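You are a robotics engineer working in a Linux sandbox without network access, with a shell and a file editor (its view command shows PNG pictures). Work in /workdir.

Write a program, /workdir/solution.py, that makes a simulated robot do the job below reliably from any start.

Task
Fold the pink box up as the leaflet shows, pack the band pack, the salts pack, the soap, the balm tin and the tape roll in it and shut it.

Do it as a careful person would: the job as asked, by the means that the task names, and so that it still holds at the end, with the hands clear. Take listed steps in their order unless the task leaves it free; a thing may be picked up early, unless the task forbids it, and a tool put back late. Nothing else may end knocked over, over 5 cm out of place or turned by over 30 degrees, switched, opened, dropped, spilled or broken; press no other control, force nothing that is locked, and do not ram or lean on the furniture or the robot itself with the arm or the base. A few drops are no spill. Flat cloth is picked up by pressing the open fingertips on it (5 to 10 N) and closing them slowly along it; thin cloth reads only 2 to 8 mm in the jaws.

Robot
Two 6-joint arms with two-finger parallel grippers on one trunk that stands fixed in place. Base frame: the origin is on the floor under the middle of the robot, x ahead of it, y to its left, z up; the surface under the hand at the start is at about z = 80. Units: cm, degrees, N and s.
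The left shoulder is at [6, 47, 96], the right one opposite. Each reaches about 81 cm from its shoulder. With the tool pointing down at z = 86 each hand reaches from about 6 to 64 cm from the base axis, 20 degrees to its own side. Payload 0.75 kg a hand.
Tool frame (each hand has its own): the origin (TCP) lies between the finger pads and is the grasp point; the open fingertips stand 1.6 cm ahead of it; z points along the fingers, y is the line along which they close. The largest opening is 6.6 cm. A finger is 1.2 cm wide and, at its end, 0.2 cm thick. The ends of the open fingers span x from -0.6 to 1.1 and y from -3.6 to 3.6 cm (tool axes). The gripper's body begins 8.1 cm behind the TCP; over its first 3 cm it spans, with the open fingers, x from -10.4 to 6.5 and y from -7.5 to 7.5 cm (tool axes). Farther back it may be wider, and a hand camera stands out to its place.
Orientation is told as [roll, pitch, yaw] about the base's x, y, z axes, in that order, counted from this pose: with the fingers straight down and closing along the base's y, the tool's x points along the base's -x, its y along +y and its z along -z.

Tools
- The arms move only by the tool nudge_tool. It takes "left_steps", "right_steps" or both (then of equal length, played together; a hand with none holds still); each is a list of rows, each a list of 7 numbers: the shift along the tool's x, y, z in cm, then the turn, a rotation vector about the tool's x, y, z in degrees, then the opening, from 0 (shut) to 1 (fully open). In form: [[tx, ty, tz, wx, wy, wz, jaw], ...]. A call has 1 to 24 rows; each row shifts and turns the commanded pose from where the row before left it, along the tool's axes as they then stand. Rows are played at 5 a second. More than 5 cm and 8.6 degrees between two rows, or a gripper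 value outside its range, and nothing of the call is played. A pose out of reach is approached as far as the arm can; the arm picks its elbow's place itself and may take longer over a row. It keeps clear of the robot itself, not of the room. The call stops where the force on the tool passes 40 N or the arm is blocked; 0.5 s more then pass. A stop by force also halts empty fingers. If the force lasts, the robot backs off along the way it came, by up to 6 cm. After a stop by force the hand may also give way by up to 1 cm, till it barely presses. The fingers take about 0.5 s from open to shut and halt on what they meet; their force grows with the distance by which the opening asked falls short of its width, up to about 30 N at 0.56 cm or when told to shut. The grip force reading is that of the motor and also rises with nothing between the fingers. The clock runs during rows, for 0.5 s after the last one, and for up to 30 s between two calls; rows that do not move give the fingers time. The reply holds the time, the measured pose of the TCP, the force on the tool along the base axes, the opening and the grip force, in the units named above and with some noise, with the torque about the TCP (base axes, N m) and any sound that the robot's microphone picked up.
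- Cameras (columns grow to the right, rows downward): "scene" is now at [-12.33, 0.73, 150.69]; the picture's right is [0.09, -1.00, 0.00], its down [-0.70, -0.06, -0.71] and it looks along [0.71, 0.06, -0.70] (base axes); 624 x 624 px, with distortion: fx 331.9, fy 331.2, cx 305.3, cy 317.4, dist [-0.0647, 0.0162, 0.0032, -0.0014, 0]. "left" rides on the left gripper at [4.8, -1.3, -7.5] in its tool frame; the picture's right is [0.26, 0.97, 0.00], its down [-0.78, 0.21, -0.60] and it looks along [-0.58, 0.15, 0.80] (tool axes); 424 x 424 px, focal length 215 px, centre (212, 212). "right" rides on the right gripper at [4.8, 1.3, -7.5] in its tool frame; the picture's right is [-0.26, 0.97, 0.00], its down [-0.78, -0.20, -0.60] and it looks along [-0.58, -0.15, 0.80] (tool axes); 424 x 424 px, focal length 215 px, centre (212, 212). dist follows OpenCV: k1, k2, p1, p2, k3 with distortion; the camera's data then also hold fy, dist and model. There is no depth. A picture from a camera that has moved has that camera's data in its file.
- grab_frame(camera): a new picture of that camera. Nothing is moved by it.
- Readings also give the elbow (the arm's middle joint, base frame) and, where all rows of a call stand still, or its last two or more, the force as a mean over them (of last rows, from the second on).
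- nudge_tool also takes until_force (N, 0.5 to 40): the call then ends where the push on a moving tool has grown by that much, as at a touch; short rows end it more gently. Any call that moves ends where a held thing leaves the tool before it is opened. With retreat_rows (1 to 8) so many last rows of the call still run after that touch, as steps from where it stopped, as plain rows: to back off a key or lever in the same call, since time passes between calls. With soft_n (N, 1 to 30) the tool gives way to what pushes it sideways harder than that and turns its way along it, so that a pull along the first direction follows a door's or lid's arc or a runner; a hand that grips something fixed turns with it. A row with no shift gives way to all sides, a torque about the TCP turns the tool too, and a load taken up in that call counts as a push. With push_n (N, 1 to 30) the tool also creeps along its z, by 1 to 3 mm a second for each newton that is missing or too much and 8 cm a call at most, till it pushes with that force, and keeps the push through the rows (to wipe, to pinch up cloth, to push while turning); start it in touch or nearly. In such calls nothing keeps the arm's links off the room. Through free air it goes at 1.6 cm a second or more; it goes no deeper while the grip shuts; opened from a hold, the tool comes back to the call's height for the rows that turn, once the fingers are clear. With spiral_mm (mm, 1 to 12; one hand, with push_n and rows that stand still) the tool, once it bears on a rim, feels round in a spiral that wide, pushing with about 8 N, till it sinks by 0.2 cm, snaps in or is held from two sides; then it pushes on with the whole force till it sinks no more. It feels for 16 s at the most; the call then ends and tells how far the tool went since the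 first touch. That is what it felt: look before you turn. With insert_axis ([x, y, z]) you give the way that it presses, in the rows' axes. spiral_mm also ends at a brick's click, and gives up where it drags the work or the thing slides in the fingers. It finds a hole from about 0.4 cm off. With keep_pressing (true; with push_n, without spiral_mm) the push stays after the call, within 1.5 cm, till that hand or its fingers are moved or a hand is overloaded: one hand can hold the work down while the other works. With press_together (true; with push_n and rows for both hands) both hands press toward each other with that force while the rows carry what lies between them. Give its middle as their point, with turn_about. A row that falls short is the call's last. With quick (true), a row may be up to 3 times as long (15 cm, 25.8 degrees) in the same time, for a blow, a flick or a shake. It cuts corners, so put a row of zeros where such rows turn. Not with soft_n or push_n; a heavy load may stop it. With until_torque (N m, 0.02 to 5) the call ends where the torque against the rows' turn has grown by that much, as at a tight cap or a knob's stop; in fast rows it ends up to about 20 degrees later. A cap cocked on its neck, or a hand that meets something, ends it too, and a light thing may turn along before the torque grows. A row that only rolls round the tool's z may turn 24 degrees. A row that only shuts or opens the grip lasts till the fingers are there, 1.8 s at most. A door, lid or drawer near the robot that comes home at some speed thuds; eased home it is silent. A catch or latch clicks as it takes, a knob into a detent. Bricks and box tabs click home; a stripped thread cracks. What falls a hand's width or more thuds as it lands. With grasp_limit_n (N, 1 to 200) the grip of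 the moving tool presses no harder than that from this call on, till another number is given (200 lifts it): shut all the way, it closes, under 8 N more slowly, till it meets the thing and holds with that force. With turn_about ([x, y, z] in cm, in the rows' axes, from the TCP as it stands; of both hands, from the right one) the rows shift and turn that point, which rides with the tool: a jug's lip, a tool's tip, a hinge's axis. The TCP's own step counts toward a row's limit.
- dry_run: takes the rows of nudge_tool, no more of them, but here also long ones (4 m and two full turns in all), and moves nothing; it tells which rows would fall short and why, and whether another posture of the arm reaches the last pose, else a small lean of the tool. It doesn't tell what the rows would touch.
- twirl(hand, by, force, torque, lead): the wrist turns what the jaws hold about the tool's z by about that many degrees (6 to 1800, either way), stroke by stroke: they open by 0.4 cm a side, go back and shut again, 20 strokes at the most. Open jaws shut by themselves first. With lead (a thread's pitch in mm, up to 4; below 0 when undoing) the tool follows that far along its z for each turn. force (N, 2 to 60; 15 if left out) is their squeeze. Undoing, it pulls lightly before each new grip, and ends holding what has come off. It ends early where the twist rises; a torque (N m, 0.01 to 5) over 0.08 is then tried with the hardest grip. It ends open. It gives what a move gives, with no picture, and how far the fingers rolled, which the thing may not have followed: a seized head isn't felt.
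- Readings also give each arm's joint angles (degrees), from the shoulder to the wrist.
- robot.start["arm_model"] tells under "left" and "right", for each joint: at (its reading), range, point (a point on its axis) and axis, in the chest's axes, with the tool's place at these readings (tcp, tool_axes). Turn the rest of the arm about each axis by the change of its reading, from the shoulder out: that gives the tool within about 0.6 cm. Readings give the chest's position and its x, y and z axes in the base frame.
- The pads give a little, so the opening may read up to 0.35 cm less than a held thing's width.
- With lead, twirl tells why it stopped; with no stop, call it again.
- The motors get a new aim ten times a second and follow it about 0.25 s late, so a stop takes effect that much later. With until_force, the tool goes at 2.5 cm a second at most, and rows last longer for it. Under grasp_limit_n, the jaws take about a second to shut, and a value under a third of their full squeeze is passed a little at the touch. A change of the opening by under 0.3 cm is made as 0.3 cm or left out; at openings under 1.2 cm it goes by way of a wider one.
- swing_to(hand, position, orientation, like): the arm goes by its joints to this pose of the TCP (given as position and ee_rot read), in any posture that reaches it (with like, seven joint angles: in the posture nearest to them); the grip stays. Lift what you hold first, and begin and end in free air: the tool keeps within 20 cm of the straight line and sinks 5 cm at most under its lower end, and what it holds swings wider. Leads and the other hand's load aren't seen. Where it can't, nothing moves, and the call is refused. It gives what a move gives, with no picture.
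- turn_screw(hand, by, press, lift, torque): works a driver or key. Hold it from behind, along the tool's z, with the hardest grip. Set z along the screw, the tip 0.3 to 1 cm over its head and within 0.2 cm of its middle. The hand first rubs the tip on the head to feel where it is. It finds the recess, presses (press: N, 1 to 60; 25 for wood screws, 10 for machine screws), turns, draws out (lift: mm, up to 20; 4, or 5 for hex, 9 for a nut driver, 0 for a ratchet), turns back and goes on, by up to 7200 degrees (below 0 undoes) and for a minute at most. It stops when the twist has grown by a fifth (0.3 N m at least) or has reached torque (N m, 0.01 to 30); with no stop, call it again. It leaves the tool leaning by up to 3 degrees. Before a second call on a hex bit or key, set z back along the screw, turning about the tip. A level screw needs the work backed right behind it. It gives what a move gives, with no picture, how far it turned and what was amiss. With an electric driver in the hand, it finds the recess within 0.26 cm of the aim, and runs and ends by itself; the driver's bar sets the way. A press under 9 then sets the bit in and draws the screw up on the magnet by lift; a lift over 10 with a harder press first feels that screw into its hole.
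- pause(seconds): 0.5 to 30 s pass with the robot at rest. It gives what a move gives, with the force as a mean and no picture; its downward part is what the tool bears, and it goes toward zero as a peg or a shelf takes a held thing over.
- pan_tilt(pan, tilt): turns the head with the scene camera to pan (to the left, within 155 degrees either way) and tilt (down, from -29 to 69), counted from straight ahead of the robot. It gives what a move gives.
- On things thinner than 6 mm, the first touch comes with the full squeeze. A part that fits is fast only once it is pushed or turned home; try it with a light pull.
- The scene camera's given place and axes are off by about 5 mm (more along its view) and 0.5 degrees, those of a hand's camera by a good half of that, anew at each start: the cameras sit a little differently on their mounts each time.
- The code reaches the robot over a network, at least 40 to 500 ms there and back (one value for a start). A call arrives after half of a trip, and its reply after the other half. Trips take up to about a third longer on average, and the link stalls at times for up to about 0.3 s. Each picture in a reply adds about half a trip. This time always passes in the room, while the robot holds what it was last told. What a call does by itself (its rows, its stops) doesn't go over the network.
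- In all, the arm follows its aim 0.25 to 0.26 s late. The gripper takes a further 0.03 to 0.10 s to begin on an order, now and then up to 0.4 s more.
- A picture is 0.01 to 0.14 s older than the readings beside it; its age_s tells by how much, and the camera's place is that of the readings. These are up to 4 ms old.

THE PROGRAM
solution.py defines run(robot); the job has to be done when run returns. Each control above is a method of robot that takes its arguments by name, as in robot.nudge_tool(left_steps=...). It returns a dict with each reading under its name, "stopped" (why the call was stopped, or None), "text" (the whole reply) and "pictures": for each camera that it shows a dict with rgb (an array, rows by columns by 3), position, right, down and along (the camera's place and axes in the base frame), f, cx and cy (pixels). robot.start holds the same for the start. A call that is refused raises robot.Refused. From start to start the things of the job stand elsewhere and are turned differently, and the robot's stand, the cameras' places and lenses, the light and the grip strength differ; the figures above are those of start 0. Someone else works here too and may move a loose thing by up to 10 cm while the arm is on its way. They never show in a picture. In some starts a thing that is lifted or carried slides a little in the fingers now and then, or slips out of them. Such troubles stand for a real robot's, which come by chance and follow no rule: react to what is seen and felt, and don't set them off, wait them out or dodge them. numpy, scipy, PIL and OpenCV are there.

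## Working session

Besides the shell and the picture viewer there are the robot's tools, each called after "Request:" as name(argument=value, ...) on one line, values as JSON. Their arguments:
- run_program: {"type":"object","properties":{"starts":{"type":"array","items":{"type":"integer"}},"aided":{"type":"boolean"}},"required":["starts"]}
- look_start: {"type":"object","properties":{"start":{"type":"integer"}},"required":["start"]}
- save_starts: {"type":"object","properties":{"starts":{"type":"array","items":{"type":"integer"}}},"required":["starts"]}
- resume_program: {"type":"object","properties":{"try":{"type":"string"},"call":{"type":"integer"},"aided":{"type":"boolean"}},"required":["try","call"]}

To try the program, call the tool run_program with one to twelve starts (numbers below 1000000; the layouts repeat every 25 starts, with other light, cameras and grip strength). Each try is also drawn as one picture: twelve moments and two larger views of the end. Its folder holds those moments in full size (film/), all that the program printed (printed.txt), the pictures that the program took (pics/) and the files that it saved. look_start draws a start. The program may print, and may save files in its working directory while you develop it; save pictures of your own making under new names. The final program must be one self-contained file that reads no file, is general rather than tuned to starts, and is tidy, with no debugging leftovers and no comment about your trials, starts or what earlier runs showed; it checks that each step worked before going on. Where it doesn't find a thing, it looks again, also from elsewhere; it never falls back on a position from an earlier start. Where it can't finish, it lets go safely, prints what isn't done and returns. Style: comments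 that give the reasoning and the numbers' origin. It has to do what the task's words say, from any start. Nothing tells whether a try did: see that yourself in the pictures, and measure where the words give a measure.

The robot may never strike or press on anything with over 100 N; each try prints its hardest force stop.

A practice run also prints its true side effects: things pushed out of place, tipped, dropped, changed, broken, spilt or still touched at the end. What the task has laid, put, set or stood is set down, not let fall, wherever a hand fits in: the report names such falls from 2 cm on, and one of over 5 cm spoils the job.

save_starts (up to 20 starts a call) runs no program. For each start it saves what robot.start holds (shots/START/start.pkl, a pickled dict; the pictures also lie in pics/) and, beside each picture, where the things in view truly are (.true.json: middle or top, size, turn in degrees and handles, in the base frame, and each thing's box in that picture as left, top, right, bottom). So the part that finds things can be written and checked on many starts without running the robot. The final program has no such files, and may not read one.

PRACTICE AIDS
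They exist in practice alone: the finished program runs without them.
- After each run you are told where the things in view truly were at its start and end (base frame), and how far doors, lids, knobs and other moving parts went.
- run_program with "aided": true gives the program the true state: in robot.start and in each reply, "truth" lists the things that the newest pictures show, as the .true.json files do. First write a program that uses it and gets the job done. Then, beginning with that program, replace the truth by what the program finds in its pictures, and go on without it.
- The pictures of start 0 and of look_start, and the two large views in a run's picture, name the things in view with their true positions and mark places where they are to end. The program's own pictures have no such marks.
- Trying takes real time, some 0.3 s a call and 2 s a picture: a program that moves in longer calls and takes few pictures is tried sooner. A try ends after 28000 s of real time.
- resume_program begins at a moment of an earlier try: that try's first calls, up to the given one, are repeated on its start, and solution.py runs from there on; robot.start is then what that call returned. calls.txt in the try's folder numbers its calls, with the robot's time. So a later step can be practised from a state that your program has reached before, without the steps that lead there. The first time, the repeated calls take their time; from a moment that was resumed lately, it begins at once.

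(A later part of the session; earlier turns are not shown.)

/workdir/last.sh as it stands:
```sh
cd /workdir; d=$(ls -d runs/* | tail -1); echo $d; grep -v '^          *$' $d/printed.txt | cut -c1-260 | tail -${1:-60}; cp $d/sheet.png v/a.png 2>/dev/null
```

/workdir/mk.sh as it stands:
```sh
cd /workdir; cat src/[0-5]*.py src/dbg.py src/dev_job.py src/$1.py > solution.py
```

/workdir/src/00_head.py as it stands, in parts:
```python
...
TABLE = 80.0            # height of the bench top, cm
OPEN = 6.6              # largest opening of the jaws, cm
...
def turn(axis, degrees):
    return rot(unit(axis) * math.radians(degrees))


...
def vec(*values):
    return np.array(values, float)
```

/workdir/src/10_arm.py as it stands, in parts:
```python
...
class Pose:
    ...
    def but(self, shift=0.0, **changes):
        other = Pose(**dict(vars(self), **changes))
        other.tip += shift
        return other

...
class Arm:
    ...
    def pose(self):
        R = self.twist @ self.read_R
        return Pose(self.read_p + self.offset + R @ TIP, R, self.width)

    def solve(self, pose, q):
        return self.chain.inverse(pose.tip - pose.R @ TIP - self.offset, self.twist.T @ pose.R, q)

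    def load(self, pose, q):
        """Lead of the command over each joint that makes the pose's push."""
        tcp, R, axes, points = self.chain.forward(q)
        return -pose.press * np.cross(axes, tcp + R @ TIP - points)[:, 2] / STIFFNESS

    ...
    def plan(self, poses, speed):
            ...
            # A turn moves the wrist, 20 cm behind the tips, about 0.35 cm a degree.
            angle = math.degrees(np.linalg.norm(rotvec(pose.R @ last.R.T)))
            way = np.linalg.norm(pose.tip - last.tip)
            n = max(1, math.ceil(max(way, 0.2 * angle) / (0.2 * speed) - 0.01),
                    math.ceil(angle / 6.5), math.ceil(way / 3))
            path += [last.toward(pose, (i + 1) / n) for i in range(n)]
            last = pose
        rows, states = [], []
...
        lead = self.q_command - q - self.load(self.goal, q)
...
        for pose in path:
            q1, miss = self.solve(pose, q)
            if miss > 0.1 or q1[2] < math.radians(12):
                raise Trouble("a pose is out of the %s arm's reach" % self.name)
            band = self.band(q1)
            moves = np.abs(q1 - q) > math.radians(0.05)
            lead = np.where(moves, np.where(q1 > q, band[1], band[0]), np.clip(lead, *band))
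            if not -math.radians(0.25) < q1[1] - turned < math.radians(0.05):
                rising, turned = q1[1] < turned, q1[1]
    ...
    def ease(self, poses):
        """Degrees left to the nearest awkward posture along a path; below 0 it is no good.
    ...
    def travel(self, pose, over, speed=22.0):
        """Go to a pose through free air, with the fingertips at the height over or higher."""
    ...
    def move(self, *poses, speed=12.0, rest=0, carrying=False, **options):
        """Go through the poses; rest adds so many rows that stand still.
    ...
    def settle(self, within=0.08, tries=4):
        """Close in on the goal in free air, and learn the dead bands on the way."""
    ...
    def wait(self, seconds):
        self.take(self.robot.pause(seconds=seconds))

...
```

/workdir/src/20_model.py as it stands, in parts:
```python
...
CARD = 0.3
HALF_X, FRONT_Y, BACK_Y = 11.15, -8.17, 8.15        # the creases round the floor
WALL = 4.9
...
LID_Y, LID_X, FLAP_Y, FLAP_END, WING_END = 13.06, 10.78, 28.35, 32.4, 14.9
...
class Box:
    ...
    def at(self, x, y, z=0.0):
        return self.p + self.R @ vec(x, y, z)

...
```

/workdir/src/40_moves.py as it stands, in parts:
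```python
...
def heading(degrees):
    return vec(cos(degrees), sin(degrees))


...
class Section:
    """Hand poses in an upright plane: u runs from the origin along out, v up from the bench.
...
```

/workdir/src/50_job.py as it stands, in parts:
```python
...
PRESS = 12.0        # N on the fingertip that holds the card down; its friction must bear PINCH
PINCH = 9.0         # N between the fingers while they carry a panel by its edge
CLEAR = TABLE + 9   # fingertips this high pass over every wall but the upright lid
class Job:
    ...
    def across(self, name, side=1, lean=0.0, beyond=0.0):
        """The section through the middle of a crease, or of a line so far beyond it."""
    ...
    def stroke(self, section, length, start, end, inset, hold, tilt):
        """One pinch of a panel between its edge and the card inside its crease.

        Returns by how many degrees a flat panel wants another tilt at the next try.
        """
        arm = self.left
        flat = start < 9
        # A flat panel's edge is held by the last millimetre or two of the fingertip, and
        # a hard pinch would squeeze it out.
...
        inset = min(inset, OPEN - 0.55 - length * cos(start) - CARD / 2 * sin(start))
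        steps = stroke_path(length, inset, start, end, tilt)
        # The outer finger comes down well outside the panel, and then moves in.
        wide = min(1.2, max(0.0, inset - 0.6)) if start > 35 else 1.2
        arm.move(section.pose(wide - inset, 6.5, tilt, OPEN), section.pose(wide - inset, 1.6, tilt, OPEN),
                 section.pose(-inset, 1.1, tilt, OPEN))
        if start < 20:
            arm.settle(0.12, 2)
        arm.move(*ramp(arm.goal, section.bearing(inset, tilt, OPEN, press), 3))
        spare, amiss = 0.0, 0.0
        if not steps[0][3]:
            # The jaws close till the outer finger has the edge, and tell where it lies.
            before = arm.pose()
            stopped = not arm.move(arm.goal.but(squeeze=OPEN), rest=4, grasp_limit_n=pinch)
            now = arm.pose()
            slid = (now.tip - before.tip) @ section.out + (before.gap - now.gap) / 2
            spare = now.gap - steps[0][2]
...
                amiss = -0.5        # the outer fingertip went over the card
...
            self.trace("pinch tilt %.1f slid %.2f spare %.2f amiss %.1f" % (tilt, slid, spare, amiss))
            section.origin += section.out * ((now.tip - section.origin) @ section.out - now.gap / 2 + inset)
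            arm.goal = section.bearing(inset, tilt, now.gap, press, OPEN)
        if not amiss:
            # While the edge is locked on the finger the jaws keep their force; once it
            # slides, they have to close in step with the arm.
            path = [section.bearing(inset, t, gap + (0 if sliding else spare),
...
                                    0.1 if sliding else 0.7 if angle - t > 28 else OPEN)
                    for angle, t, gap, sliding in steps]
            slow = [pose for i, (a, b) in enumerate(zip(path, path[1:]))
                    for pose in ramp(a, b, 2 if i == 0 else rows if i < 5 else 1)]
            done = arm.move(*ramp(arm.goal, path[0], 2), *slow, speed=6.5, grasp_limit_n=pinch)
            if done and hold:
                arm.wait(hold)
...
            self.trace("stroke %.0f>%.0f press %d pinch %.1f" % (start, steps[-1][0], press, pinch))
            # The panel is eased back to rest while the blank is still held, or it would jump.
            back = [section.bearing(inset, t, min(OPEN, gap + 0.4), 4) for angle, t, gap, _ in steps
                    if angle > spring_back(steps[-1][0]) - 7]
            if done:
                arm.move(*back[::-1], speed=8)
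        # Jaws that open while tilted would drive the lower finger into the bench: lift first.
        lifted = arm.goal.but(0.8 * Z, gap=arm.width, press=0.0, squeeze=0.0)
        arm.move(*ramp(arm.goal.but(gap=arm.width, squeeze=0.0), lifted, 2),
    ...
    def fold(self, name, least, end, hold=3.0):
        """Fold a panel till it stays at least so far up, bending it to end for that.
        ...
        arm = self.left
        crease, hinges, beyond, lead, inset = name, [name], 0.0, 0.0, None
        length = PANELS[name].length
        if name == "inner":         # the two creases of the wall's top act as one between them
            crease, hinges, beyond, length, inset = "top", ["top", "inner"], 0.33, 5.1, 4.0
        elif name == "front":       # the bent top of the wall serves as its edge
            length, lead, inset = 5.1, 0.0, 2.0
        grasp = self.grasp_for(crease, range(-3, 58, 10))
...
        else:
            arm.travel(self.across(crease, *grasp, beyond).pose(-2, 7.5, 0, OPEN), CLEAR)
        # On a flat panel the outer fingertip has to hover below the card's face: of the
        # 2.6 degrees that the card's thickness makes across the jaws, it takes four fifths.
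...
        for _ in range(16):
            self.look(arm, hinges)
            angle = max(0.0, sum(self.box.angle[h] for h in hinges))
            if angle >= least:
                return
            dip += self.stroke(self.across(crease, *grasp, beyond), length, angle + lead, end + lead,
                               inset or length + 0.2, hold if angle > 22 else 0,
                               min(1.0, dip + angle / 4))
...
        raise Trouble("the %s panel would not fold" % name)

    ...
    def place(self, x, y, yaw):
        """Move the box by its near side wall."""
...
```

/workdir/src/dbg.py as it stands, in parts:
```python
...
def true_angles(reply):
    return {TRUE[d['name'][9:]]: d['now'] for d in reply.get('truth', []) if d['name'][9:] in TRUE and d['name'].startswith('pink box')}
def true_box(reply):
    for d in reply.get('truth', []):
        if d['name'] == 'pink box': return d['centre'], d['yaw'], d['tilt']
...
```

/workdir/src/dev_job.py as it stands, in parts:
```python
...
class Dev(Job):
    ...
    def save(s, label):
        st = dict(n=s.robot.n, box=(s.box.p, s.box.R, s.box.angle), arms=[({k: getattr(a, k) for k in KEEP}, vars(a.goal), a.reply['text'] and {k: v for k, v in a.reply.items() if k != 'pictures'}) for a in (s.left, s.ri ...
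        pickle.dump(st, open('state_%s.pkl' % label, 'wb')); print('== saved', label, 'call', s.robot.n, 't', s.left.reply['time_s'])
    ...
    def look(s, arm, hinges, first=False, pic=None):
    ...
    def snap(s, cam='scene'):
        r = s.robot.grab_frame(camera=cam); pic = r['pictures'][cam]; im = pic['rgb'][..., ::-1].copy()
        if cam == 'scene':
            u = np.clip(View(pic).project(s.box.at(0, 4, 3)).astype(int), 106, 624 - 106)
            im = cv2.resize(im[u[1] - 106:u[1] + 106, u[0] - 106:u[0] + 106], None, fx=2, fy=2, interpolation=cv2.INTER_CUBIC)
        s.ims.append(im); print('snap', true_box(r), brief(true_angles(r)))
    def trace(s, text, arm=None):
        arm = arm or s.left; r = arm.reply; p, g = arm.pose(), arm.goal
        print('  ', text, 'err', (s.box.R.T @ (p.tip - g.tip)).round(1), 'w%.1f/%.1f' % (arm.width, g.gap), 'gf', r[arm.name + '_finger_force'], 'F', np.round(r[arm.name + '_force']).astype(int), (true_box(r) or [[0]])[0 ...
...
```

Request:
resume_program(try="036_start16", call=372, aided=true)

```text
start 16: the program ran to its end; ended at 791 s after 91 calls; force stops 0; side effects: none; picture: runs/037_start16/film.png
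truly, at the start (base frame, cm): pink box middle [49.6, 24.3, 80.1], turned -3.0 degrees; band pack middle [48.5, -4.4, 81.5], turned -87.0 degrees; pink box inside top [49.6, 24.5, 80.3], turned -3.0 degrees; salts pack middle [41.1, -4.2, 81.6], turned -94.0 degrees; soap middle [33.8, -4.3, 81.3], turned -88.0 degrees; balm tin middle [45.0, -14.2, 81.3], turned -90.0 degrees; tape roll middle [36.5, -14.2, 81.6], turned -90.0 degrees; dark goods tray middle [41.0, -9.0, 80.5], turned -90.0 degrees; add key middle [58.1, -10.5, 85.9], slid to -0.0 (shut 0.0, open 0.2); start key middle [58.1, -14.5, 85.9], slid to -0.0 (shut 0.0, open 0.2); pink box left front ear middle [35.4, 14.3, 80.1], turned to -0.0 degrees (shut 90.0, open 0.0); pink box left side middle [36.0, 25.0, 80.1], turned to 0.0 degrees (shut 90.0, open 0.0); clear key middle [58.1, -18.5, 85.9], slid to -0.0 (shut 0.0, open 0.2); hold timer middle [57.5, -14.5, 82.9], turned -90.0 degrees; pink box left back ear middle [36.6, 35.6, 80.1], turned to 0.0 degrees (shut 90.0, open 0.0); strap ring middle [54.7, -24.5, 80.2], turned 0.0 degrees
truly, at the end (base frame, cm): pink box middle [42.9, 25.2, 80.2], turned 1.0 degrees; band pack middle [48.5, -4.4, 81.5], turned -87.0 degrees; pink box inside top [42.9, 25.4, 80.3], turned 1.0 degrees; salts pack middle [41.1, -4.2, 81.6], turned -94.0 degrees; soap middle [33.8, -4.3, 81.3], turned -88.0 degrees; balm tin middle [45.0, -14.2, 81.3], turned -90.0 degrees; tape roll middle [36.5, -14.2, 81.6], turned -90.0 degrees; pink box lid flap middle [42.2, 55.6, 80.2], turned to 0.1 degrees (shut 90.0, open 0.0); pink box lid middle [42.5, 46.0, 80.1], turned to 0.0 degrees (shut 90.0, open 0.0); pink box right lid wing middle [52.9, 46.5, 82.0],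 turned to 96.6 degrees (shut 90.0, open 0.0); pink box left lid wing middle [29.9, 46.0, 80.2], turned to 0.5 degrees (shut 90.0, open 0.0); pink box back wall middle [42.7, 35.9, 80.2], turned to -0.0 degrees (shut 90.0, open 0.0); pink box right back ear middle [51.2, 34.1, 82.6], turned to 72.8 degrees (shut 90.0, open 0.0); pink box left back ear middle [34.3, 33.6, 82.6], turned to 73.8 degrees (shut 90.0, open 0.0); yoga block middle [66.5, 68.5, 83.8], turned -9.0 degrees; pink box right side middle [54.1, 25.5, 82.6], turned to 90.5 degrees (shut 90.0, open 0.0)
truly, parts that move: add key slides from 0 (shut) to 2 (open) mm: -0 at the start, -0 to -0 on the way, -0 at the end; start key slides from 0 (shut) to 2 (open) mm: -0 at the start, -0 to -0 on the way, -0 at the end; pink box left front ear turns from 90 (shut) to 0 (open) degrees: -0 at the start, -0 to -0 on the way, -0 at the end; pink box left side turns from 90 (shut) to 0 (open) degrees: 0 at the start, 0 to 90.7 on the way, 90.7 at the end; clear key slides from 0 (shut) to 2 (open) mm: -0 at the start, -0 to -0 on the way, -0 at the end; pink box left back ear turns from 90 (shut) to 0 (open) degrees: 0 at the start, 0 to 73.9 on the way, 73.8 at the end; pink box wall top turns from 90 (shut) to 0 (open) degrees: 95 at the start, 95 to 95 on the way, 95 at the end; pink box front wall turns from 90 (shut) to 0 (open) degrees: 89.5 at the start, 89.5 to 89.5 on the way, 89.5 at the end
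```

```bash
cd /workdir && sh last.sh 40
```

```text
runs/037_start16
(-1, 0)
look 374 q0.89 75 tw [-2.8 -0.4  4. ] box [42.5 26.4] 1.0 ([42.5, 26.4], 1.0) flap=1
P14 p10 dip -1.8: slid 1.05 w 5.04 gf 0 Fz 3 t -1.9 z 0.23|
look 384 q0.92 77 tw [-2.7 -0.4  3.9] box [42.6 25.9] 0.0 ([42.6, 25.9], 0.0) flap=1
P20 p10 dip -1.8: slid 0.03 w 5.94 gf 8 Fz 27 t -2.2 z 0.22| t1.6 a6.8 w5.91 F20, t5.6 a12.5 w5.88 F19, t5.7 a12.5 w5.88 F22, t5.6 a12.3 w5.88 F37, t5.6 a12.3 w5.88 F36,
look 398 q0.94 80 tw [-2.5 -0.6  3.8] box [42.7 25.7] 0.1 ([42.7, 25.7], 0.0) flap=-0
P20 p14 dip -1.8: slid 0.03 w 6.13 gf 15 Fz 24 t -2.6 z 0.24| t1.4 a6.9 w6.10 F19, t5.3 a12.9 w6.08 F18, t5.4 a13.1 w6.08 F22, t5.4 a13.1 w6.08 F22, t5.4 a13.1 w6.08 F22,
look 411 q0.95 80 tw [-2.5 -0.5  4.1] box [42.5 25.2] 1.0 ([42.5, 25.2], 1.0) flap=0
P24 p18 dip -1.8: slid 0.00 w 5.85 gf 17 Fz 26 t -2.3 z 0.22| t1.3 a5.7 w5.82 F24, t5.2 a11.4 w5.80 F21, t5.6 a11.9 w5.80 F30, t5.6 a11.9 w5.80 F22, t5.7 a11.9 w5.77 F32,
look 426 q0.94 78 tw [-2.6 -0.3  4. ] box [42.5 25. ] 0.9 ([42.5, 25.0], 1.0) flap=0
P20 p14 dip -1.2: slid 0.03 w 5.82 gf 15 Fz 24 t -1.9 z 0.24| t1.7 a5.3 w5.80 F18, t5.2 a0.5 w4.20 F17,
look 436 q0.95 79 tw [-2.5 -0.3  3.8] box [42.7 25.4] 1.1 ([42.7, 25.4], 1.0) flap=0
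P20 p14 dip -2.4: slid 0.03 w 5.91 gf 15 Fz 23 t -3.0 z 0.21| t1.5 a6.6 w5.88 F18, t5.5 a12.6 w5.85 F16, t5.6 a12.6 w5.85 F21, t5.7 a12.7 w5.85 F33, t5.7 a12.5 w5.82 F21,
look 450 q0.96 81 tw [-2.5 -0.7  3.7] box [42.8 25.4] 1.2 ([42.9, 25.4], 1.0) flap=0
P28 p24 dip -1.8: slid 0.13 w 5.80 gf 21 Fz 31 t -2.5 z 0.19| t1.0 a5.7 w5.77 F27, t4.8 a11.1 w5.74 F26, t4.9 a11.3 w5.74 F25, t5.0 a11.4 w5.74 F27, t5.0 a11.4 w5.74 F25,
```

```bash
cd /workdir && python - <<'EOF'
import re
p='src/10_arm.py'; s=open(p).read()
s=s.replace("""        q, (p0, R0) = self.q, self.command
        lead = self.q_command - q - self.load(self.goal, q)
        rising, turned = False, q[1]
""","""        # An arm that presses is bent out of the pose, and must not try to get back to it.
        q = self.solve(self.goal, self.q)[0] if self.goal.press else self.q
        p0, R0 = self.command
        lead = self.q_command - q - self.load(self.goal, q)
        rising, turned = self.goal.press > 0 > lead[1], q[1]
""")
open(p,'w').write(s)
p='src/50_job.py'; s=open(p).read()
s=s.replace("""        self.variant = getattr(self, "variant", int(abs(self.box.p[0]) * 100)) + flat
        rows, pinch = ((2, 7.0), (1, 7.0), (2, 4.5), (1, 10.0))[self.variant % 4] if flat else (1, PINCH)
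        press = PRESS
""","""        rows, pinch, press = (1, 12.0, self.press) if flat else (1, PINCH + 2, PRESS + 2)
""")
s=s.replace("rest=4, grasp_limit_n=PINCH + 2)","rest=4, grasp_limit_n=pinch)")
s=s.replace("""            if start < 4 and spare < -1.2:
                amiss = -0.5        # the outer fingertip went over the card
            if stopped or start < 4 and slid > 0.9:
                amiss = 0.5         # it stuck on the bench, and the inner one slid
""","""            if start < 4 and spare < -1.0:
                amiss = -0.5        # the outer fingertip went over the card
            if stopped or start < 4 and slid > 0.8:
                amiss = 0.4         # it stuck on the bench, and the inner one slid
""")
s=s.replace("""gap + (0 if sliding else spare), press + 2,""","""gap + (0 if sliding else spare),
                                    min(press, PRESS + 2) if angle > 45 else press,""")
s=s.replace("""            if done and hold:
                arm.wait(hold)
""","""            if done and hold:
                arm.wait(hold)
            if flat and not done:
                self.press -= 2
""")
s=s.replace("""        dip = -2.0
""","""        dip, self.press = -2.0, 18.0
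""")
s=s.replace("""rows %d pinch %.1f" % (start, steps[-1][0], rows, pinch)""","""press %d pinch %.1f" % (start, steps[-1][0], press, pinch)""")
s=s.replace("""        arm.travel(self.across(crease, *grasp, beyond).pose(-2, 7.5, 0, OPEN), CLEAR)
""","""        if name == "flap":          # from close by, too few edges show to aim by
            arm.travel(self.across(crease, *grasp, beyond).pose(-8, 15, 0, OPEN), CLEAR)
        else:
            arm.travel(self.across(crease, *grasp, beyond).pose(-2, 7.5, 0, OPEN), CLEAR)
""")
s=s.replace("""                               min(1.0, dip + angle / 4))
""","""                               min(1.0, dip + angle / 4))
            if name == "flap":
                arm.move(self.across(crease, *grasp, beyond).pose(-8, 15, 0, OPEN))
""")
open(p,'w').write(s)
EOF
cat > src/x10.py <<'EOF'
def script(J):
    J.load('036_start16', 'wing+')
    J.fold('flap', 98, 172, 15); J.snap(); J.save('flap')
    J.place(44.5, 23.7, 0)
    J.fold('wing-', 93, 172, 8); J.snap(); J.save('wings')
EOF
sh mk.sh x10
```

```text
(no output)
```

Request:
resume_program(try="036_start16", call=372, aided=true)

```text
start 16: the program ran to its end; ended at 913 s after 83 calls; force stops 1, the hardest at 40 N; side effects: none; picture: runs/038_start16/film.png
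truly, at the start (base frame, cm): pink box middle [49.6, 24.3, 80.1], turned -3.0 degrees; band pack middle [48.5, -4.4, 81.5], turned -87.0 degrees; pink box inside top [49.6, 24.5, 80.3], turned -3.0 degrees; salts pack middle [41.1, -4.2, 81.6], turned -94.0 degrees; soap middle [33.8, -4.3, 81.3], turned -88.0 degrees; balm tin middle [45.0, -14.2, 81.3], turned -90.0 degrees; tape roll middle [36.5, -14.2, 81.6], turned -90.0 degrees; dark goods tray middle [41.0, -9.0, 80.5], turned -90.0 degrees; add key middle [58.1, -10.5, 85.9], slid to -0.0 (shut 0.0, open 0.2); start key middle [58.1, -14.5, 85.9], slid to -0.0 (shut 0.0, open 0.2); pink box left front ear middle [35.4, 14.3, 80.1], turned to -0.0 degrees (shut 90.0, open 0.0); pink box left side middle [36.0, 25.0, 80.1], turned to 0.0 degrees (shut 90.0, open 0.0); clear key middle [58.1, -18.5, 85.9], slid to -0.0 (shut 0.0, open 0.2); hold timer middle [57.5, -14.5, 82.9], turned -90.0 degrees; pink box left back ear middle [36.6, 35.6, 80.1], turned to 0.0 degrees (shut 90.0, open 0.0); strap ring middle [54.7, -24.5, 80.2], turned 0.0 degrees
truly, at the end (base frame, cm): pink box middle [46.1, 24.2, 80.2], turned 3.0 degrees; band pack middle [48.5, -4.4, 81.5], turned -87.0 degrees; pink box inside top [46.1, 24.3, 80.3], turned 3.0 degrees; salts pack middle [41.1, -4.2, 81.6], turned -94.0 degrees; soap middle [33.8, -4.3, 81.3], turned -88.0 degrees; balm tin middle [45.0, -14.2, 81.3], turned -90.0 degrees; tape roll middle [36.5, -14.2, 81.6], turned -90.0 degrees; pink box left lid wing middle [34.6, 44.6, 82.0], turned to 103.2 degrees (shut 90.0, open 0.0); pink box lid flap middle [44.5, 52.1, 82.1], turned to 99.9 degrees (shut 90.0, open 0.0); pink box lid middle [44.9, 44.9, 80.1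], turned to 0.0 degrees (shut 90.0, open 0.0); pink box left back ear middle [37.1, 32.2, 82.5], turned to 73.8 degrees (shut 90.0, open 0.0); pink box back wall middle [45.5, 34.8, 80.1], turned to 0.0 degrees (shut 90.0, open 0.0); pink box right lid wing middle [55.3, 45.8, 82.0], turned to 96.5 degrees (shut 90.0, open 0.0); pink box left side middle [35.0, 23.5, 82.6], turned to 91.3 degrees (shut 90.0, open 0.0); pink box right back ear middle [54.1, 33.3, 82.6], turned to 72.7 degrees (shut 90.0, open 0.0); pink box right side middle [57.2, 24.8, 82.6], turned to 90.5 degrees (shut 90.0, open 0.0)
truly, parts that move: add key slides from 0 (shut) to 2 (open) mm: -0 at the start, -0 to -0 on the way, -0 at the end; start key slides from 0 (shut) to 2 (open) mm: -0 at the start, -0 to -0 on the way, -0 at the end; pink box left front ear turns from 90 (shut) to 0 (open) degrees: -0 at the start, -0 to -0 on the way, -0 at the end; pink box left side turns from 90 (shut) to 0 (open) degrees: 0 at the start, 0 to 91.3 on the way, 91.3 at the end; clear key slides from 0 (shut) to 2 (open) mm: -0 at the start, -0 to -0 on the way, -0 at the end; pink box left back ear turns from 90 (shut) to 0 (open) degrees: 0 at the start, 0 to 73.9 on the way, 73.8 at the end; pink box right lid wing turns from 90 (shut) to 0 (open) degrees: 96.6 at the start, 96.5 to 96.6 on the way, 96.5 at the end; pink box right back ear turns from 90 (shut) to 0 (open) degrees: 72.8 at the start, 72.7 to 72.8 on the way, 72.7 at the end
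```

```bash
cd /workdir && sh last.sh 50
```

```text
runs/038_start16
look 374 q0.92 73 tw [-2.9 -0.6  4.1] box [42.5 26.4] 1.1 ([42.5, 26.4], 1.0) flap=1
   pinch tilt -1.8 slid 0.01 spare -0.01 amiss 0.0 err [-0.2 -0.3 -0.2] w6.0/6.6 gf 12.0 F [ 2  2 31] [42.5, 26.4] 
   stroke 1>78 press 18 pinch 12.0 err [ 0.1 -0.7 -1.2] w1.1/4.6 gf 0.0 F [-5  1  6] [42.3, 27.2] 
look 384 q0.89 74 tw [-2.7 -0.4  3.8] box [42.6 26.4] 0.0 ([42.6, 26.4], 0.0) flap=3
   pinch tilt -1.3 slid 0.04 spare -0.09 amiss 0.0 err [-0.3 -0.3 -0.1] w6.0/6.6 gf 11.2 F [-2 -2 31] [42.6, 26.4] 
   stroke 3>80 press 18 pinch 12.0 err [ 0.6 -0.1  0.3] w4.6/4.5 gf 7.6 F [-8  3 27] [42.6, 26.4] flap=76
look 393 q0.95 75 tw [-2.7 -0.7  3.9] box [42.8 26.2] 0.1 ([42.8, 26.2], 0.0) flap=35
   pinch tilt 1.0 slid 0.05 spare -0.12 amiss 0.0 err [-0.3 -0.4 -0.1] w6.0/6.6 gf 8.6 F [-5 -1 26] [42.8, 26.2] 
   stroke 35>154 press 14 pinch 11.0 err [ 0.4 -0.4  0.1] w0.9/1.0 gf 2.4 F [-6  3 23] [42.8, 26.2] flap=160
look 402 q0.92 59 tw [-2.8 -0.5  4.1] box [42.4 26.4] -0.1 ([42.4, 26.4], 0.0) flap=96
   stroke 96>172 press 14 pinch 11.0 err [ 0.4 -0.4  0.2] w0.1/0.4 gf 0.1 F [-6  3 28] [42.4, 26.6] 
look 410 q0.76 63 tw [-2.7 -1.   3.7] box [42.5 27.9] -0.8 ([42.5, 27.9], -1.0) flap=78
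   STOP 413 stopped in row 16 (left hand): the force on the tool passed its limit at 40 N (the readings are from after the
   stroke 78>172 press 14 pinch 11.0 err [0. 0. 0.] w0.5/0.4 gf 16.0 F [-1  0  3] [42.5, 28.0] flap=172
look 416 q0.86 55 tw [-2.8 -0.7  4.2] box [42.4 28.3] -0.2 ([42.4, 28.3], 0.0) flap=100
snap ([42.4, 28.3, 80.2], 0.0, 0) flap=100 wing+=97 backE+=73 backE-=74 side+=90 side-=91
== saved flap call 417 t 810.9
look 419 q0.79 42 tw [-2.6 -0.   4.8] box [42.5 28.3] -0.1 ([42.4, 28.3], 0.0) side-=91
look 427 q0.65 30 tw [-2.5  0.1  4.9] box [44.9 24.2] 1.0 ([44.9, 24.2], 1.0) side-=91
look 430 q0.89 31 tw [-3.3 -0.6  4.8] box [44.8 24.3] 1.1 ([44.9, 24.2], 1.0) wing-=1
   pinch tilt -1.9 slid 0.18 spare -0.46 amiss 0.0 err [-0.1  0.2 -0.1] w5.6/6.6 gf 11.1 F [ 1 -3 18] [44.9, 24.3] 
   stroke 1>78 press 18 pinch 12.0 err [0.  0.5 0. ] w4.5/4.2 gf 10.7 F [-17   6  31] [44.9, 24.3] wing-=73
look 439 q0.72 23 tw [-3.4 -0.6  4.9] box [45.1 24.1] 1.9 ([45.1, 24.1], 2.0) wing-=34
   pinch tilt 1.0 slid 0.16 spare -0.56 amiss 0.0 err [ 0.  -0.1 -0.1] w5.5/6.6 gf 8.4 F [-1  0 16] [45.1, 24.1] 
   stroke 34>153 press 14 pinch 11.0 err [ 0.1  0.1 -0.2] w0.8/1.0 gf 1.9 F [-11  -3  25] [45.1, 24.1] wing-=155
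look 447 q0.92 22 tw [-3.3 -0.4  4.4] box [45.5 24.2] 3.0 ([45.5, 24.2], 3.0) wing-=92
   stroke 92>172 press 14 pinch 11.0 err [-0.2  0.3 -0. ] w0.5/0.5 gf 5.6 F [-16   3  27] [45.6, 24.2] wing-=172
look 454 q0.82 23 tw [-3.2 -0.6  4.8] box [46.1 24.2] 3.1 ([46.1, 24.2], 3.0) wing-=103
snap ([46.1, 24.2, 80.2], 3.0, 0) wing-=103 flap=100 backE-=74 wing+=96 side-=91 backE+=73 side+=90
== saved wings call 455 t 912.2
```

```bash
cd /workdir
cat > src/x10.py <<'EOF'
def script(J):
    J.load('038_start16', 'wings')
    L, R = J.left, J.right
    def ang(t):
        a = true_angles(J.robot.last); print(t, true_box(J.robot.last), {k: a.get(k) for k in ('back', 'lid', 'flap', 'wing-', 'wing+', 'back ear-')})
    J.place(39.5, 22, 0)
    tilt = -42
    def notch(up, off, press=0.0, gap=2.0):
        lower = vec(CARD / 2 + off, CARD / 2 + up)
        return Section(J.box.at(-6, FRONT_Y), J.box.R @ -Y, side).pose(*(lower - gap * heading(tilt)), tilt, gap, press)
    def merit(s):
        nonlocal side; side = s
        return R.ease([notch(3, 0)])
    side = 1; side = max((1, -1), key=merit); print(side, merit(side))
    R.travel(notch(8, 2.6, gap=OPEN), TABLE + 8)
    J.look(R, [])
    R.move(notch(6.5, 0.3)); R.settle(0.2, 3)
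    R.move(notch(4.5, 0.1), notch(3.1, -0.1, 10), speed=3); J.trace('notch', R); J.snap('right')
    def point(b, l, r, h):
        "(u, v) from the back crease of a point r along the lid and h off its inner face"
        return vec(0, CARD / 2) + WALL * heading(b) + r * heading(b + l) + h * heading(b + l + 90)
    sec = lambda side: Section(J.box.at(0, BACK_Y), J.box.R @ Y, side)
    def holding(b, l, side, gap=0.0):
        t = b + l + 10
        p = point(b, l, 15.29, 0) + 2.2 * heading(b + l + 100)
        return sec(side).pose(*(p - gap / 2 * heading(min(t, 58))), min(t, 58), gap)
    ls = max((1, -1), key=lambda s: L.ease([holding(b, 0.5 * b, s) for b in range(0, 41, 10)]))
    print(ls, L.ease([holding(b, 0.5 * b, ls) for b in range(0, 41, 10)]))
    L.travel(holding(0, 0, ls, OPEN).but(10 * Z), TABLE + 14)
    J.look(L, ['flap'])
    L.move(holding(0, 0, ls, 4).but(3 * Z), holding(0, 0, ls, 4)); L.move(holding(0, 0, ls), rest=3, grasp_limit_n=12)
    for b in (10, 20, 30, 42):
        L.move(holding(b, 0.5 * b, ls), speed=6); ang('lift %d' % b)
    J.snap(); L.wait(5)
    L.move(holding(30, 15, ls), holding(20, 8, ls), speed=6); L.move(holding(20, 8, ls, 4)); 
    L.move(L.goal.but(-6 * L.goal.R[:, 2])); ang('free'); J.snap(); J.save('raised')
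EOF
sh mk.sh x10
```

```text
(no output)
```

Request:
resume_program(try="038_start16", call=455, aided=true)

```text
start 16: the program ran to its end; ended at 973 s after 34 calls; force stops 1, the hardest at 40 N; side effects: kit box front is still touched; kit box roll is still touched; kit box inner is still touched; picture: runs/039_start16/film.png
truly, at the start (base frame, cm): pink box middle [49.6, 24.3, 80.1], turned -3.0 degrees; band pack middle [48.5, -4.4, 81.5], turned -87.0 degrees; pink box inside top [49.6, 24.5, 80.3], turned -3.0 degrees; salts pack middle [41.1, -4.2, 81.6], turned -94.0 degrees; soap middle [33.8, -4.3, 81.3], turned -88.0 degrees; balm tin middle [45.0, -14.2, 81.3], turned -90.0 degrees; tape roll middle [36.5, -14.2, 81.6], turned -90.0 degrees; dark goods tray middle [41.0, -9.0, 80.5], turned -90.0 degrees; add key middle [58.1, -10.5, 85.9], slid to -0.0 (shut 0.0, open 0.2); start key middle [58.1, -14.5, 85.9], slid to -0.0 (shut 0.0, open 0.2); pink box left front ear middle [35.4, 14.3, 80.1], turned to -0.0 degrees (shut 90.0, open 0.0); pink box left side middle [36.0, 25.0, 80.1], turned to 0.0 degrees (shut 90.0, open 0.0); clear key middle [58.1, -18.5, 85.9], slid to -0.0 (shut 0.0, open 0.2); hold timer middle [57.5, -14.5, 82.9], turned -90.0 degrees; pink box left back ear middle [36.6, 35.6, 80.1], turned to 0.0 degrees (shut 90.0, open 0.0); strap ring middle [54.7, -24.5, 80.2], turned 0.0 degrees
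truly, at the end (base frame, cm): pink box middle [40.0, 23.3, 80.5], turned 1.0 degrees; pink box inside top [40.0, 23.4, 80.7], turned 1.0 degrees; salts pack middle [41.1, -4.2, 81.6], turned -94.0 degrees; soap middle [33.8, -4.3, 81.3], turned -88.0 degrees; tape roll middle [36.5, -14.2, 81.6], turned -90.0 degrees; pink box wall top middle [40.2, 15.2, 85.0], turned to 95.0 degrees (shut 90.0, open 0.0); pink box front wall middle [40.2, 15.0, 82.6], turned to 89.5 degrees (shut 90.0, open 0.0); pink box inner wall middle [40.2, 15.7, 82.6], turned to 85.2 degrees (shut 90.0, open 0.0); pink box lid flap middle [39.5, 48.6, 89.8], turned to 97.8 degrees (shut 90.0, open 0.0); pink box left side middle [28.9, 22.9, 83.0], turned to 89.9 degrees (shut 90.0, open 0.0); pink box lid middle [39.6, 43.1, 84.5], turned to 29.2 degrees (shut 90.0, open 0.0); pink box left lid wing middle [29.3, 42.2, 86.3], turned to 103.1 degrees (shut 90.0, open 0.0); pink box right lid wing middle [50.1, 42.7, 86.3], turned to 96.5 degrees (shut 90.0, open 0.0); pink box left back ear middle [31.3, 31.5, 83.4], turned to 74.2 degrees (shut 90.0, open 0.0); pink box back wall middle [39.8, 33.9, 80.9], turned to -3.4 degrees (shut 90.0, open 0.0); pink box right back ear middle [48.4, 32.0, 83.4], turned to 73.1 degrees (shut 90.0, open 0.0)
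truly, parts that move: add key slides from 0 (shut) to 2 (open) mm: -0 at the start, -0 to -0 on the way, -0 at the end; start key slides from 0 (shut) to 2 (open) mm: -0 at the start, -0 to -0 on the way, -0 at the end; pink box left front ear turns from 90 (shut) to 0 (open) degrees: -0 at the start, -0 to -0 on the way, -0 at the end; pink box left side turns from 90 (shut) to 0 (open) degrees: 0 at the start, 0 to 91.3 on the way, 89.9 at the end; clear key slides from 0 (shut) to 2 (open) mm: -0 at the start, -0 to -0 on the way, -0 at the end; pink box left back ear turns from 90 (shut) to 0 (open) degrees: 0 at the start, 0 to 74.2 on the way, 74.2 at the end; pink box right lid wing turns from 90 (shut) to 0 (open) degrees: 96.6 at the start, 96.5 to 96.6 on the way, 96.5 at the end; pink box right back ear turns from 90 (shut) to 0 (open) degrees: 72.8 at the start, 72.7 to 73.1 on the way, 73.1 at the end
```

```bash
cd /workdir && sh last.sh 50
```

```text
runs/039_start16
look 458 q0.67 30 tw [-2.6 -0.1  4.9] box [46.1 24.2] 3.1 ([46.1, 24.2], 3.0) side-=91
look 466 q0.77 33 tw [-2.3  0.2  4.8] box [39.9 22.3] 0.1 ([39.9, 22.3], 0.0) side-=91
-1 14.685457404181541
look 469 q0.83 86 tw [-1.8 -1.5  1.3] box [39.9 22.3] 0.1 ([39.9, 22.3], 0.0) 
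   notch err [-0.   0.4 -0.4] w2.2/2.0 gf 8.3 F [ -8 -15  18] [40.1, 23.0] 
snap ([40.1, 23.0, 80.2], 1.0, 0) side-=91 top=95 front=90 inner=85 backE-=74 side+=90 backE+=73 wing-=103
-1 19.246524093014983
look 477 q0.50 13 tw [-2.3  0.2  4.8] box [40.1 22.9] 1.0 ([40.1, 23.0], 1.0) flap=100
lift 10 ([40.1, 23.0, 80.2], 1.0, 0) {'back': 6.1, 'lid': 8.7, 'flap': 101.9, 'wing-': 103.2, 'wing+': 96.5, 'back ear-': None}
lift 20 ([40.1, 23.1, 80.3], 1.0, 1) {'back': 8.8, 'lid': 19.0, 'flap': 104.5, 'wing-': 103.2, 'wing+': 96.5, 'back ear-': None}
lift 30 ([40.1, 23.1, 80.3], 1.0, 1) {'back': 8.8, 'lid': 36.5, 'flap': 101.0, 'wing-': 103.2, 'wing+': 96.5, 'back ear-': None}
lift 42 ([40.0, 23.2, 80.2], 1.0, 0) {'back': 8.5, 'lid': 60.4, 'flap': 81.6, 'wing-': 103.2, 'wing+': 96.5, 'back ear-': None}
snap ([40.0, 23.2, 80.2], 1.0, 0) flap=81 top=95 front=90 inner=85 lid=61 side-=90 wing-=103 wing+=96 back=8 backE-=74 backE+=73
free ([40.0, 23.3, 80.5], 1.0, 3) {'back': -3.4, 'lid': 29.2, 'flap': 97.8, 'wing-': 103.1, 'wing+': 96.5, 'back ear-': 74.2}
snap ([40.0, 23.3, 80.5], 1.0, 3) top=95 front=90 inner=85 flap=98 side-=90 lid=29 wing-=103 wing+=96 backE-=74 back=-3 backE+=73
== saved raised call 489 t 972.7
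```

View /workdir/v/a.png

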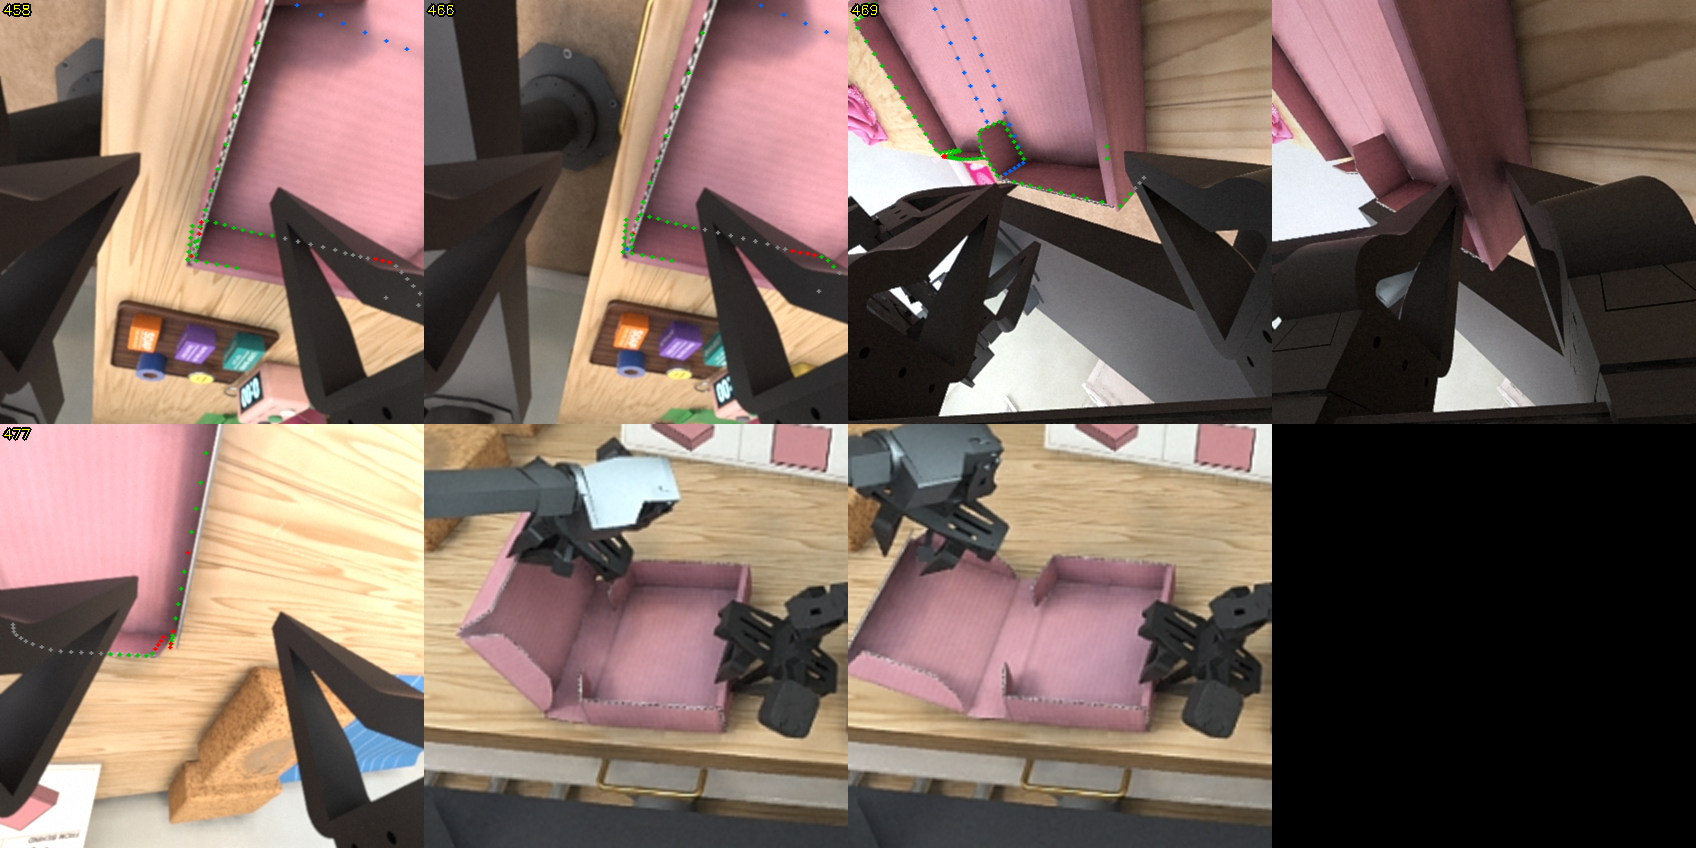

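```bash
cd /workdir && cat > src/x10.py <<'EOF'
def script(J):
    J.load('039_start16', 'raised')
    L, R = J.left, J.right
    def ang(t):
        a = true_angles(J.robot.last); print(t, true_box(J.robot.last), {k: a.get(k) for k in ('back', 'lid', 'flap', 'wing-', 'wing+', 'back ear-')})
    def point(b, l, r, h):
        return vec(0, CARD / 2) + WALL * heading(b) + r * heading(b + l) + h * heading(b + l + 90)
    # stage 1: by the far wing
    def holding(b, side, gap=0.0, l=0):
        u, v = point(b, l, 5.5, 1.8)
        s = Section(J.box.at(LID_X, BACK_Y + u), J.box.R @ X, side, 0)
        p = s.pose(-gap / 2, v, 0, gap)
        return p.but(R=turn(J.box.R @ X, min(b + l - 25, 50)) @ p.R)
    for s in (1, -1): print(s, L.ease([holding(b, s) for b in range(0, 91, 10)]), holding(0, s).R[:, 0])
    ls = max((1, -1), key=lambda s: L.ease([holding(b, s) for b in range(0, 91, 10)]))
    L.move(L.goal.but(6 * Z))
    L.travel(holding(0, ls, OPEN, 26).but(12 * Z), TABLE + 20)
    J.look(L, ['lid'])
    L.move(holding(0, ls, 4, 26).but(4 * Z), holding(0, ls, 4, 26)); L.move(holding(0, ls, 0, 26), rest=3, grasp_limit_n=200)
    for b, l in ((15, 15), (30, 8), (45, 4), (60, 2), (75, 0), (85, 0)):
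        L.move(holding(b, ls, 0, l), speed=6); ang('lift %d' % b)
    J.snap(); L.wait(8)
    L.move(*[holding(b, ls) for b in (75, 60, 45)], speed=6); ang('back'); L.move(holding(45, ls, 4))
    L.move(L.goal.but(-8 * L.goal.R[:, 2])); ang('free'); J.snap(); J.save('raised')
EOF
sh mk.sh x10
```

```text
(no output)
```

Request:
resume_program(try="039_start16", call=489, aided=true)

```text
start 16: the program ran to its end; ended at 1006 s after 19 calls; force stops 0; side effects: kit box front is still touched; kit box inner is still touched; picture: runs/040_start16/film.png
truly, at the start (base frame, cm): pink box middle [49.6, 24.3, 80.1], turned -3.0 degrees; band pack middle [48.5, -4.4, 81.5], turned -87.0 degrees; pink box inside top [49.6, 24.5, 80.3], turned -3.0 degrees; salts pack middle [41.1, -4.2, 81.6], turned -94.0 degrees; soap middle [33.8, -4.3, 81.3], turned -88.0 degrees; balm tin middle [45.0, -14.2, 81.3], turned -90.0 degrees; tape roll middle [36.5, -14.2, 81.6], turned -90.0 degrees; dark goods tray middle [41.0, -9.0, 80.5], turned -90.0 degrees; add key middle [58.1, -10.5, 85.9], slid to -0.0 (shut 0.0, open 0.2); start key middle [58.1, -14.5, 85.9], slid to -0.0 (shut 0.0, open 0.2); pink box left front ear middle [35.4, 14.3, 80.1], turned to -0.0 degrees (shut 90.0, open 0.0); pink box left side middle [36.0, 25.0, 80.1], turned to 0.0 degrees (shut 90.0, open 0.0); clear key middle [58.1, -18.5, 85.9], slid to -0.0 (shut 0.0, open 0.2); hold timer middle [57.5, -14.5, 82.9], turned -90.0 degrees; pink box left back ear middle [36.6, 35.6, 80.1], turned to 0.0 degrees (shut 90.0, open 0.0); strap ring middle [54.7, -24.5, 80.2], turned 0.0 degrees
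truly, at the end (base frame, cm): pink box middle [39.3, 23.2, 82.9], turned 4.0 degrees; band pack middle [48.5, -4.4, 81.5], turned -87.0 degrees; pink box inside top [39.2, 23.3, 83.1], turned 4.0 degrees; salts pack middle [41.1, -4.2, 81.6], turned -94.0 degrees; soap middle [33.8, -4.3, 81.3], turned -88.0 degrees; tape roll middle [36.5, -14.2, 81.6], turned -90.0 degrees; pink box front wall middle [39.8, 14.7, 82.4], turned to 89.5 degrees (shut 90.0, open 0.0); pink box inner wall middle [39.8, 15.3, 82.6], turned to 85.1 degrees (shut 90.0, open 0.0); pink box right lid wing middle [48.8, 39.6, 94.6], turned to 91.5 degrees (shut 90.0, open 0.0); pink box wall top middle [39.9, 14.2, 84.8], turned to 95.0 degrees (shut 90.0, open 0.0); pink box left side middle [28.2, 21.6, 85.2], turned to 89.9 degrees (shut 90.0, open 0.0); pink box right back ear middle [47.3, 31.0, 88.2], turned to 73.3 degrees (shut 90.0, open 0.0); pink box lid middle [38.1, 40.2, 93.2], turned to 35.2 degrees (shut 90.0, open 0.0); pink box lid flap middle [37.9, 43.1, 100.3], turned to 97.8 degrees (shut 90.0, open 0.0); pink box back wall middle [38.6, 33.2, 86.4], turned to -2.9 degrees (shut 90.0, open 0.0); pink box left back ear middle [30.3, 29.8, 88.2], turned to 74.2 degrees (shut 90.0, open 0.0)
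truly, parts that move: add key slides from 0 (shut) to 2 (open) mm: -0 at the start, -0 to -0 on the way, -0 at the end; start key slides from 0 (shut) to 2 (open) mm: -0 at the start, -0 to -0 on the way, -0 at the end; pink box left front ear turns from 90 (shut) to 0 (open) degrees: -0 at the start, -0 to -0 on the way, -0 at the end; pink box left side turns from 90 (shut) to 0 (open) degrees: 0 at the start, 0 to 91.3 on the way, 89.9 at the end; clear key slides from 0 (shut) to 2 (open) mm: -0 at the start, -0 to -0 on the way, -0 at the end; pink box left back ear turns from 90 (shut) to 0 (open) degrees: 0 at the start, 0 to 74.2 on the way, 74.2 at the end; pink box left lid wing turns from 90 (shut) to 0 (open) degrees: 103.2 at the start, 103.1 to 103.2 on the way, 103.1 at the end; pink box lid flap turns from 90 (shut) to 0 (open) degrees: 99.9 at the start, 81 to 110.6 on the way, 97.8 at the end
```

```bash
cd /workdir && sh last.sh 50
```

```text
runs/040_start16
1 12.929318718389041 [ 0.02 -0.91  0.42]
-1 12.684311424738624 [-0.02  0.91 -0.42]
look 492 q0.59 55 tw [-2.7 -0.3  4.3] box [39.9 23.3] 1.3 ([40.0, 23.3], 1.0) lid=29
lift 15 ([40.0, 23.4, 81.5], 1.0, 9) {'back': -1.7, 'lid': 20.7, 'flap': 97.8, 'wing-': None, 'wing+': 90.3, 'back ear-': 74.1}
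lift 30 ([40.0, 23.3, 81.5], 1.0, 9) {'back': -2.8, 'lid': 30.4, 'flap': 97.8, 'wing-': None, 'wing+': 89.6, 'back ear-': 74.1}
lift 45 ([40.1, 23.2, 81.7], 1.0, 11) {'back': 1.5, 'lid': 36.3, 'flap': 97.8, 'wing-': None, 'wing+': 90.0, 'back ear-': None}
lift 60 ([40.2, 22.9, 81.9], 0.0, 13) {'back': 5.5, 'lid': 44.9, 'flap': 97.8, 'wing-': None, 'wing+': 89.6, 'back ear-': None}
lift 75 ([40.2, 22.7, 81.9], -1.0, 13) {'back': 8.8, 'lid': 66.1, 'flap': 97.8, 'wing-': None, 'wing+': 89.2, 'back ear-': None}
lift 85 ([40.2, 22.7, 82.1], -1.0, 14) {'back': 8.9, 'lid': 85.6, 'flap': 97.8, 'wing-': None, 'wing+': 89.7, 'back ear-': None}
snap ([40.2, 22.7, 82.1], -1.0, 14) wing+=90 backE+=73 front=90 inner=85 top=95 side-=90 lid=86 side+=90 back=9
   STOP 503 stopped in row 5 (right hand): the held thing left the tool; the commanded pose is now the measured one
back ([39.6, 22.9, 82.2], 2.0, 14) {'back': -6.2, 'lid': 65.3, 'flap': 97.8, 'wing-': None, 'wing+': 91.5, 'back ear-': None}
   STOP 505 stopped in row 1 (right hand): the held thing left the tool; the commanded pose is now the measured one
free ([39.3, 23.2, 82.9], 4.0, 20) {'back': -2.9, 'lid': 35.2, 'flap': 97.8, 'wing-': None, 'wing+': 91.5, 'back ear-': None}
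snap ([39.3, 23.2, 82.9], 4.0, 20) front=90 inner=85 wing+=92 top=95 side-=90 backE+=73 lid=35 flap=98 back=-3
== saved raised call 508 t 1006.2
```

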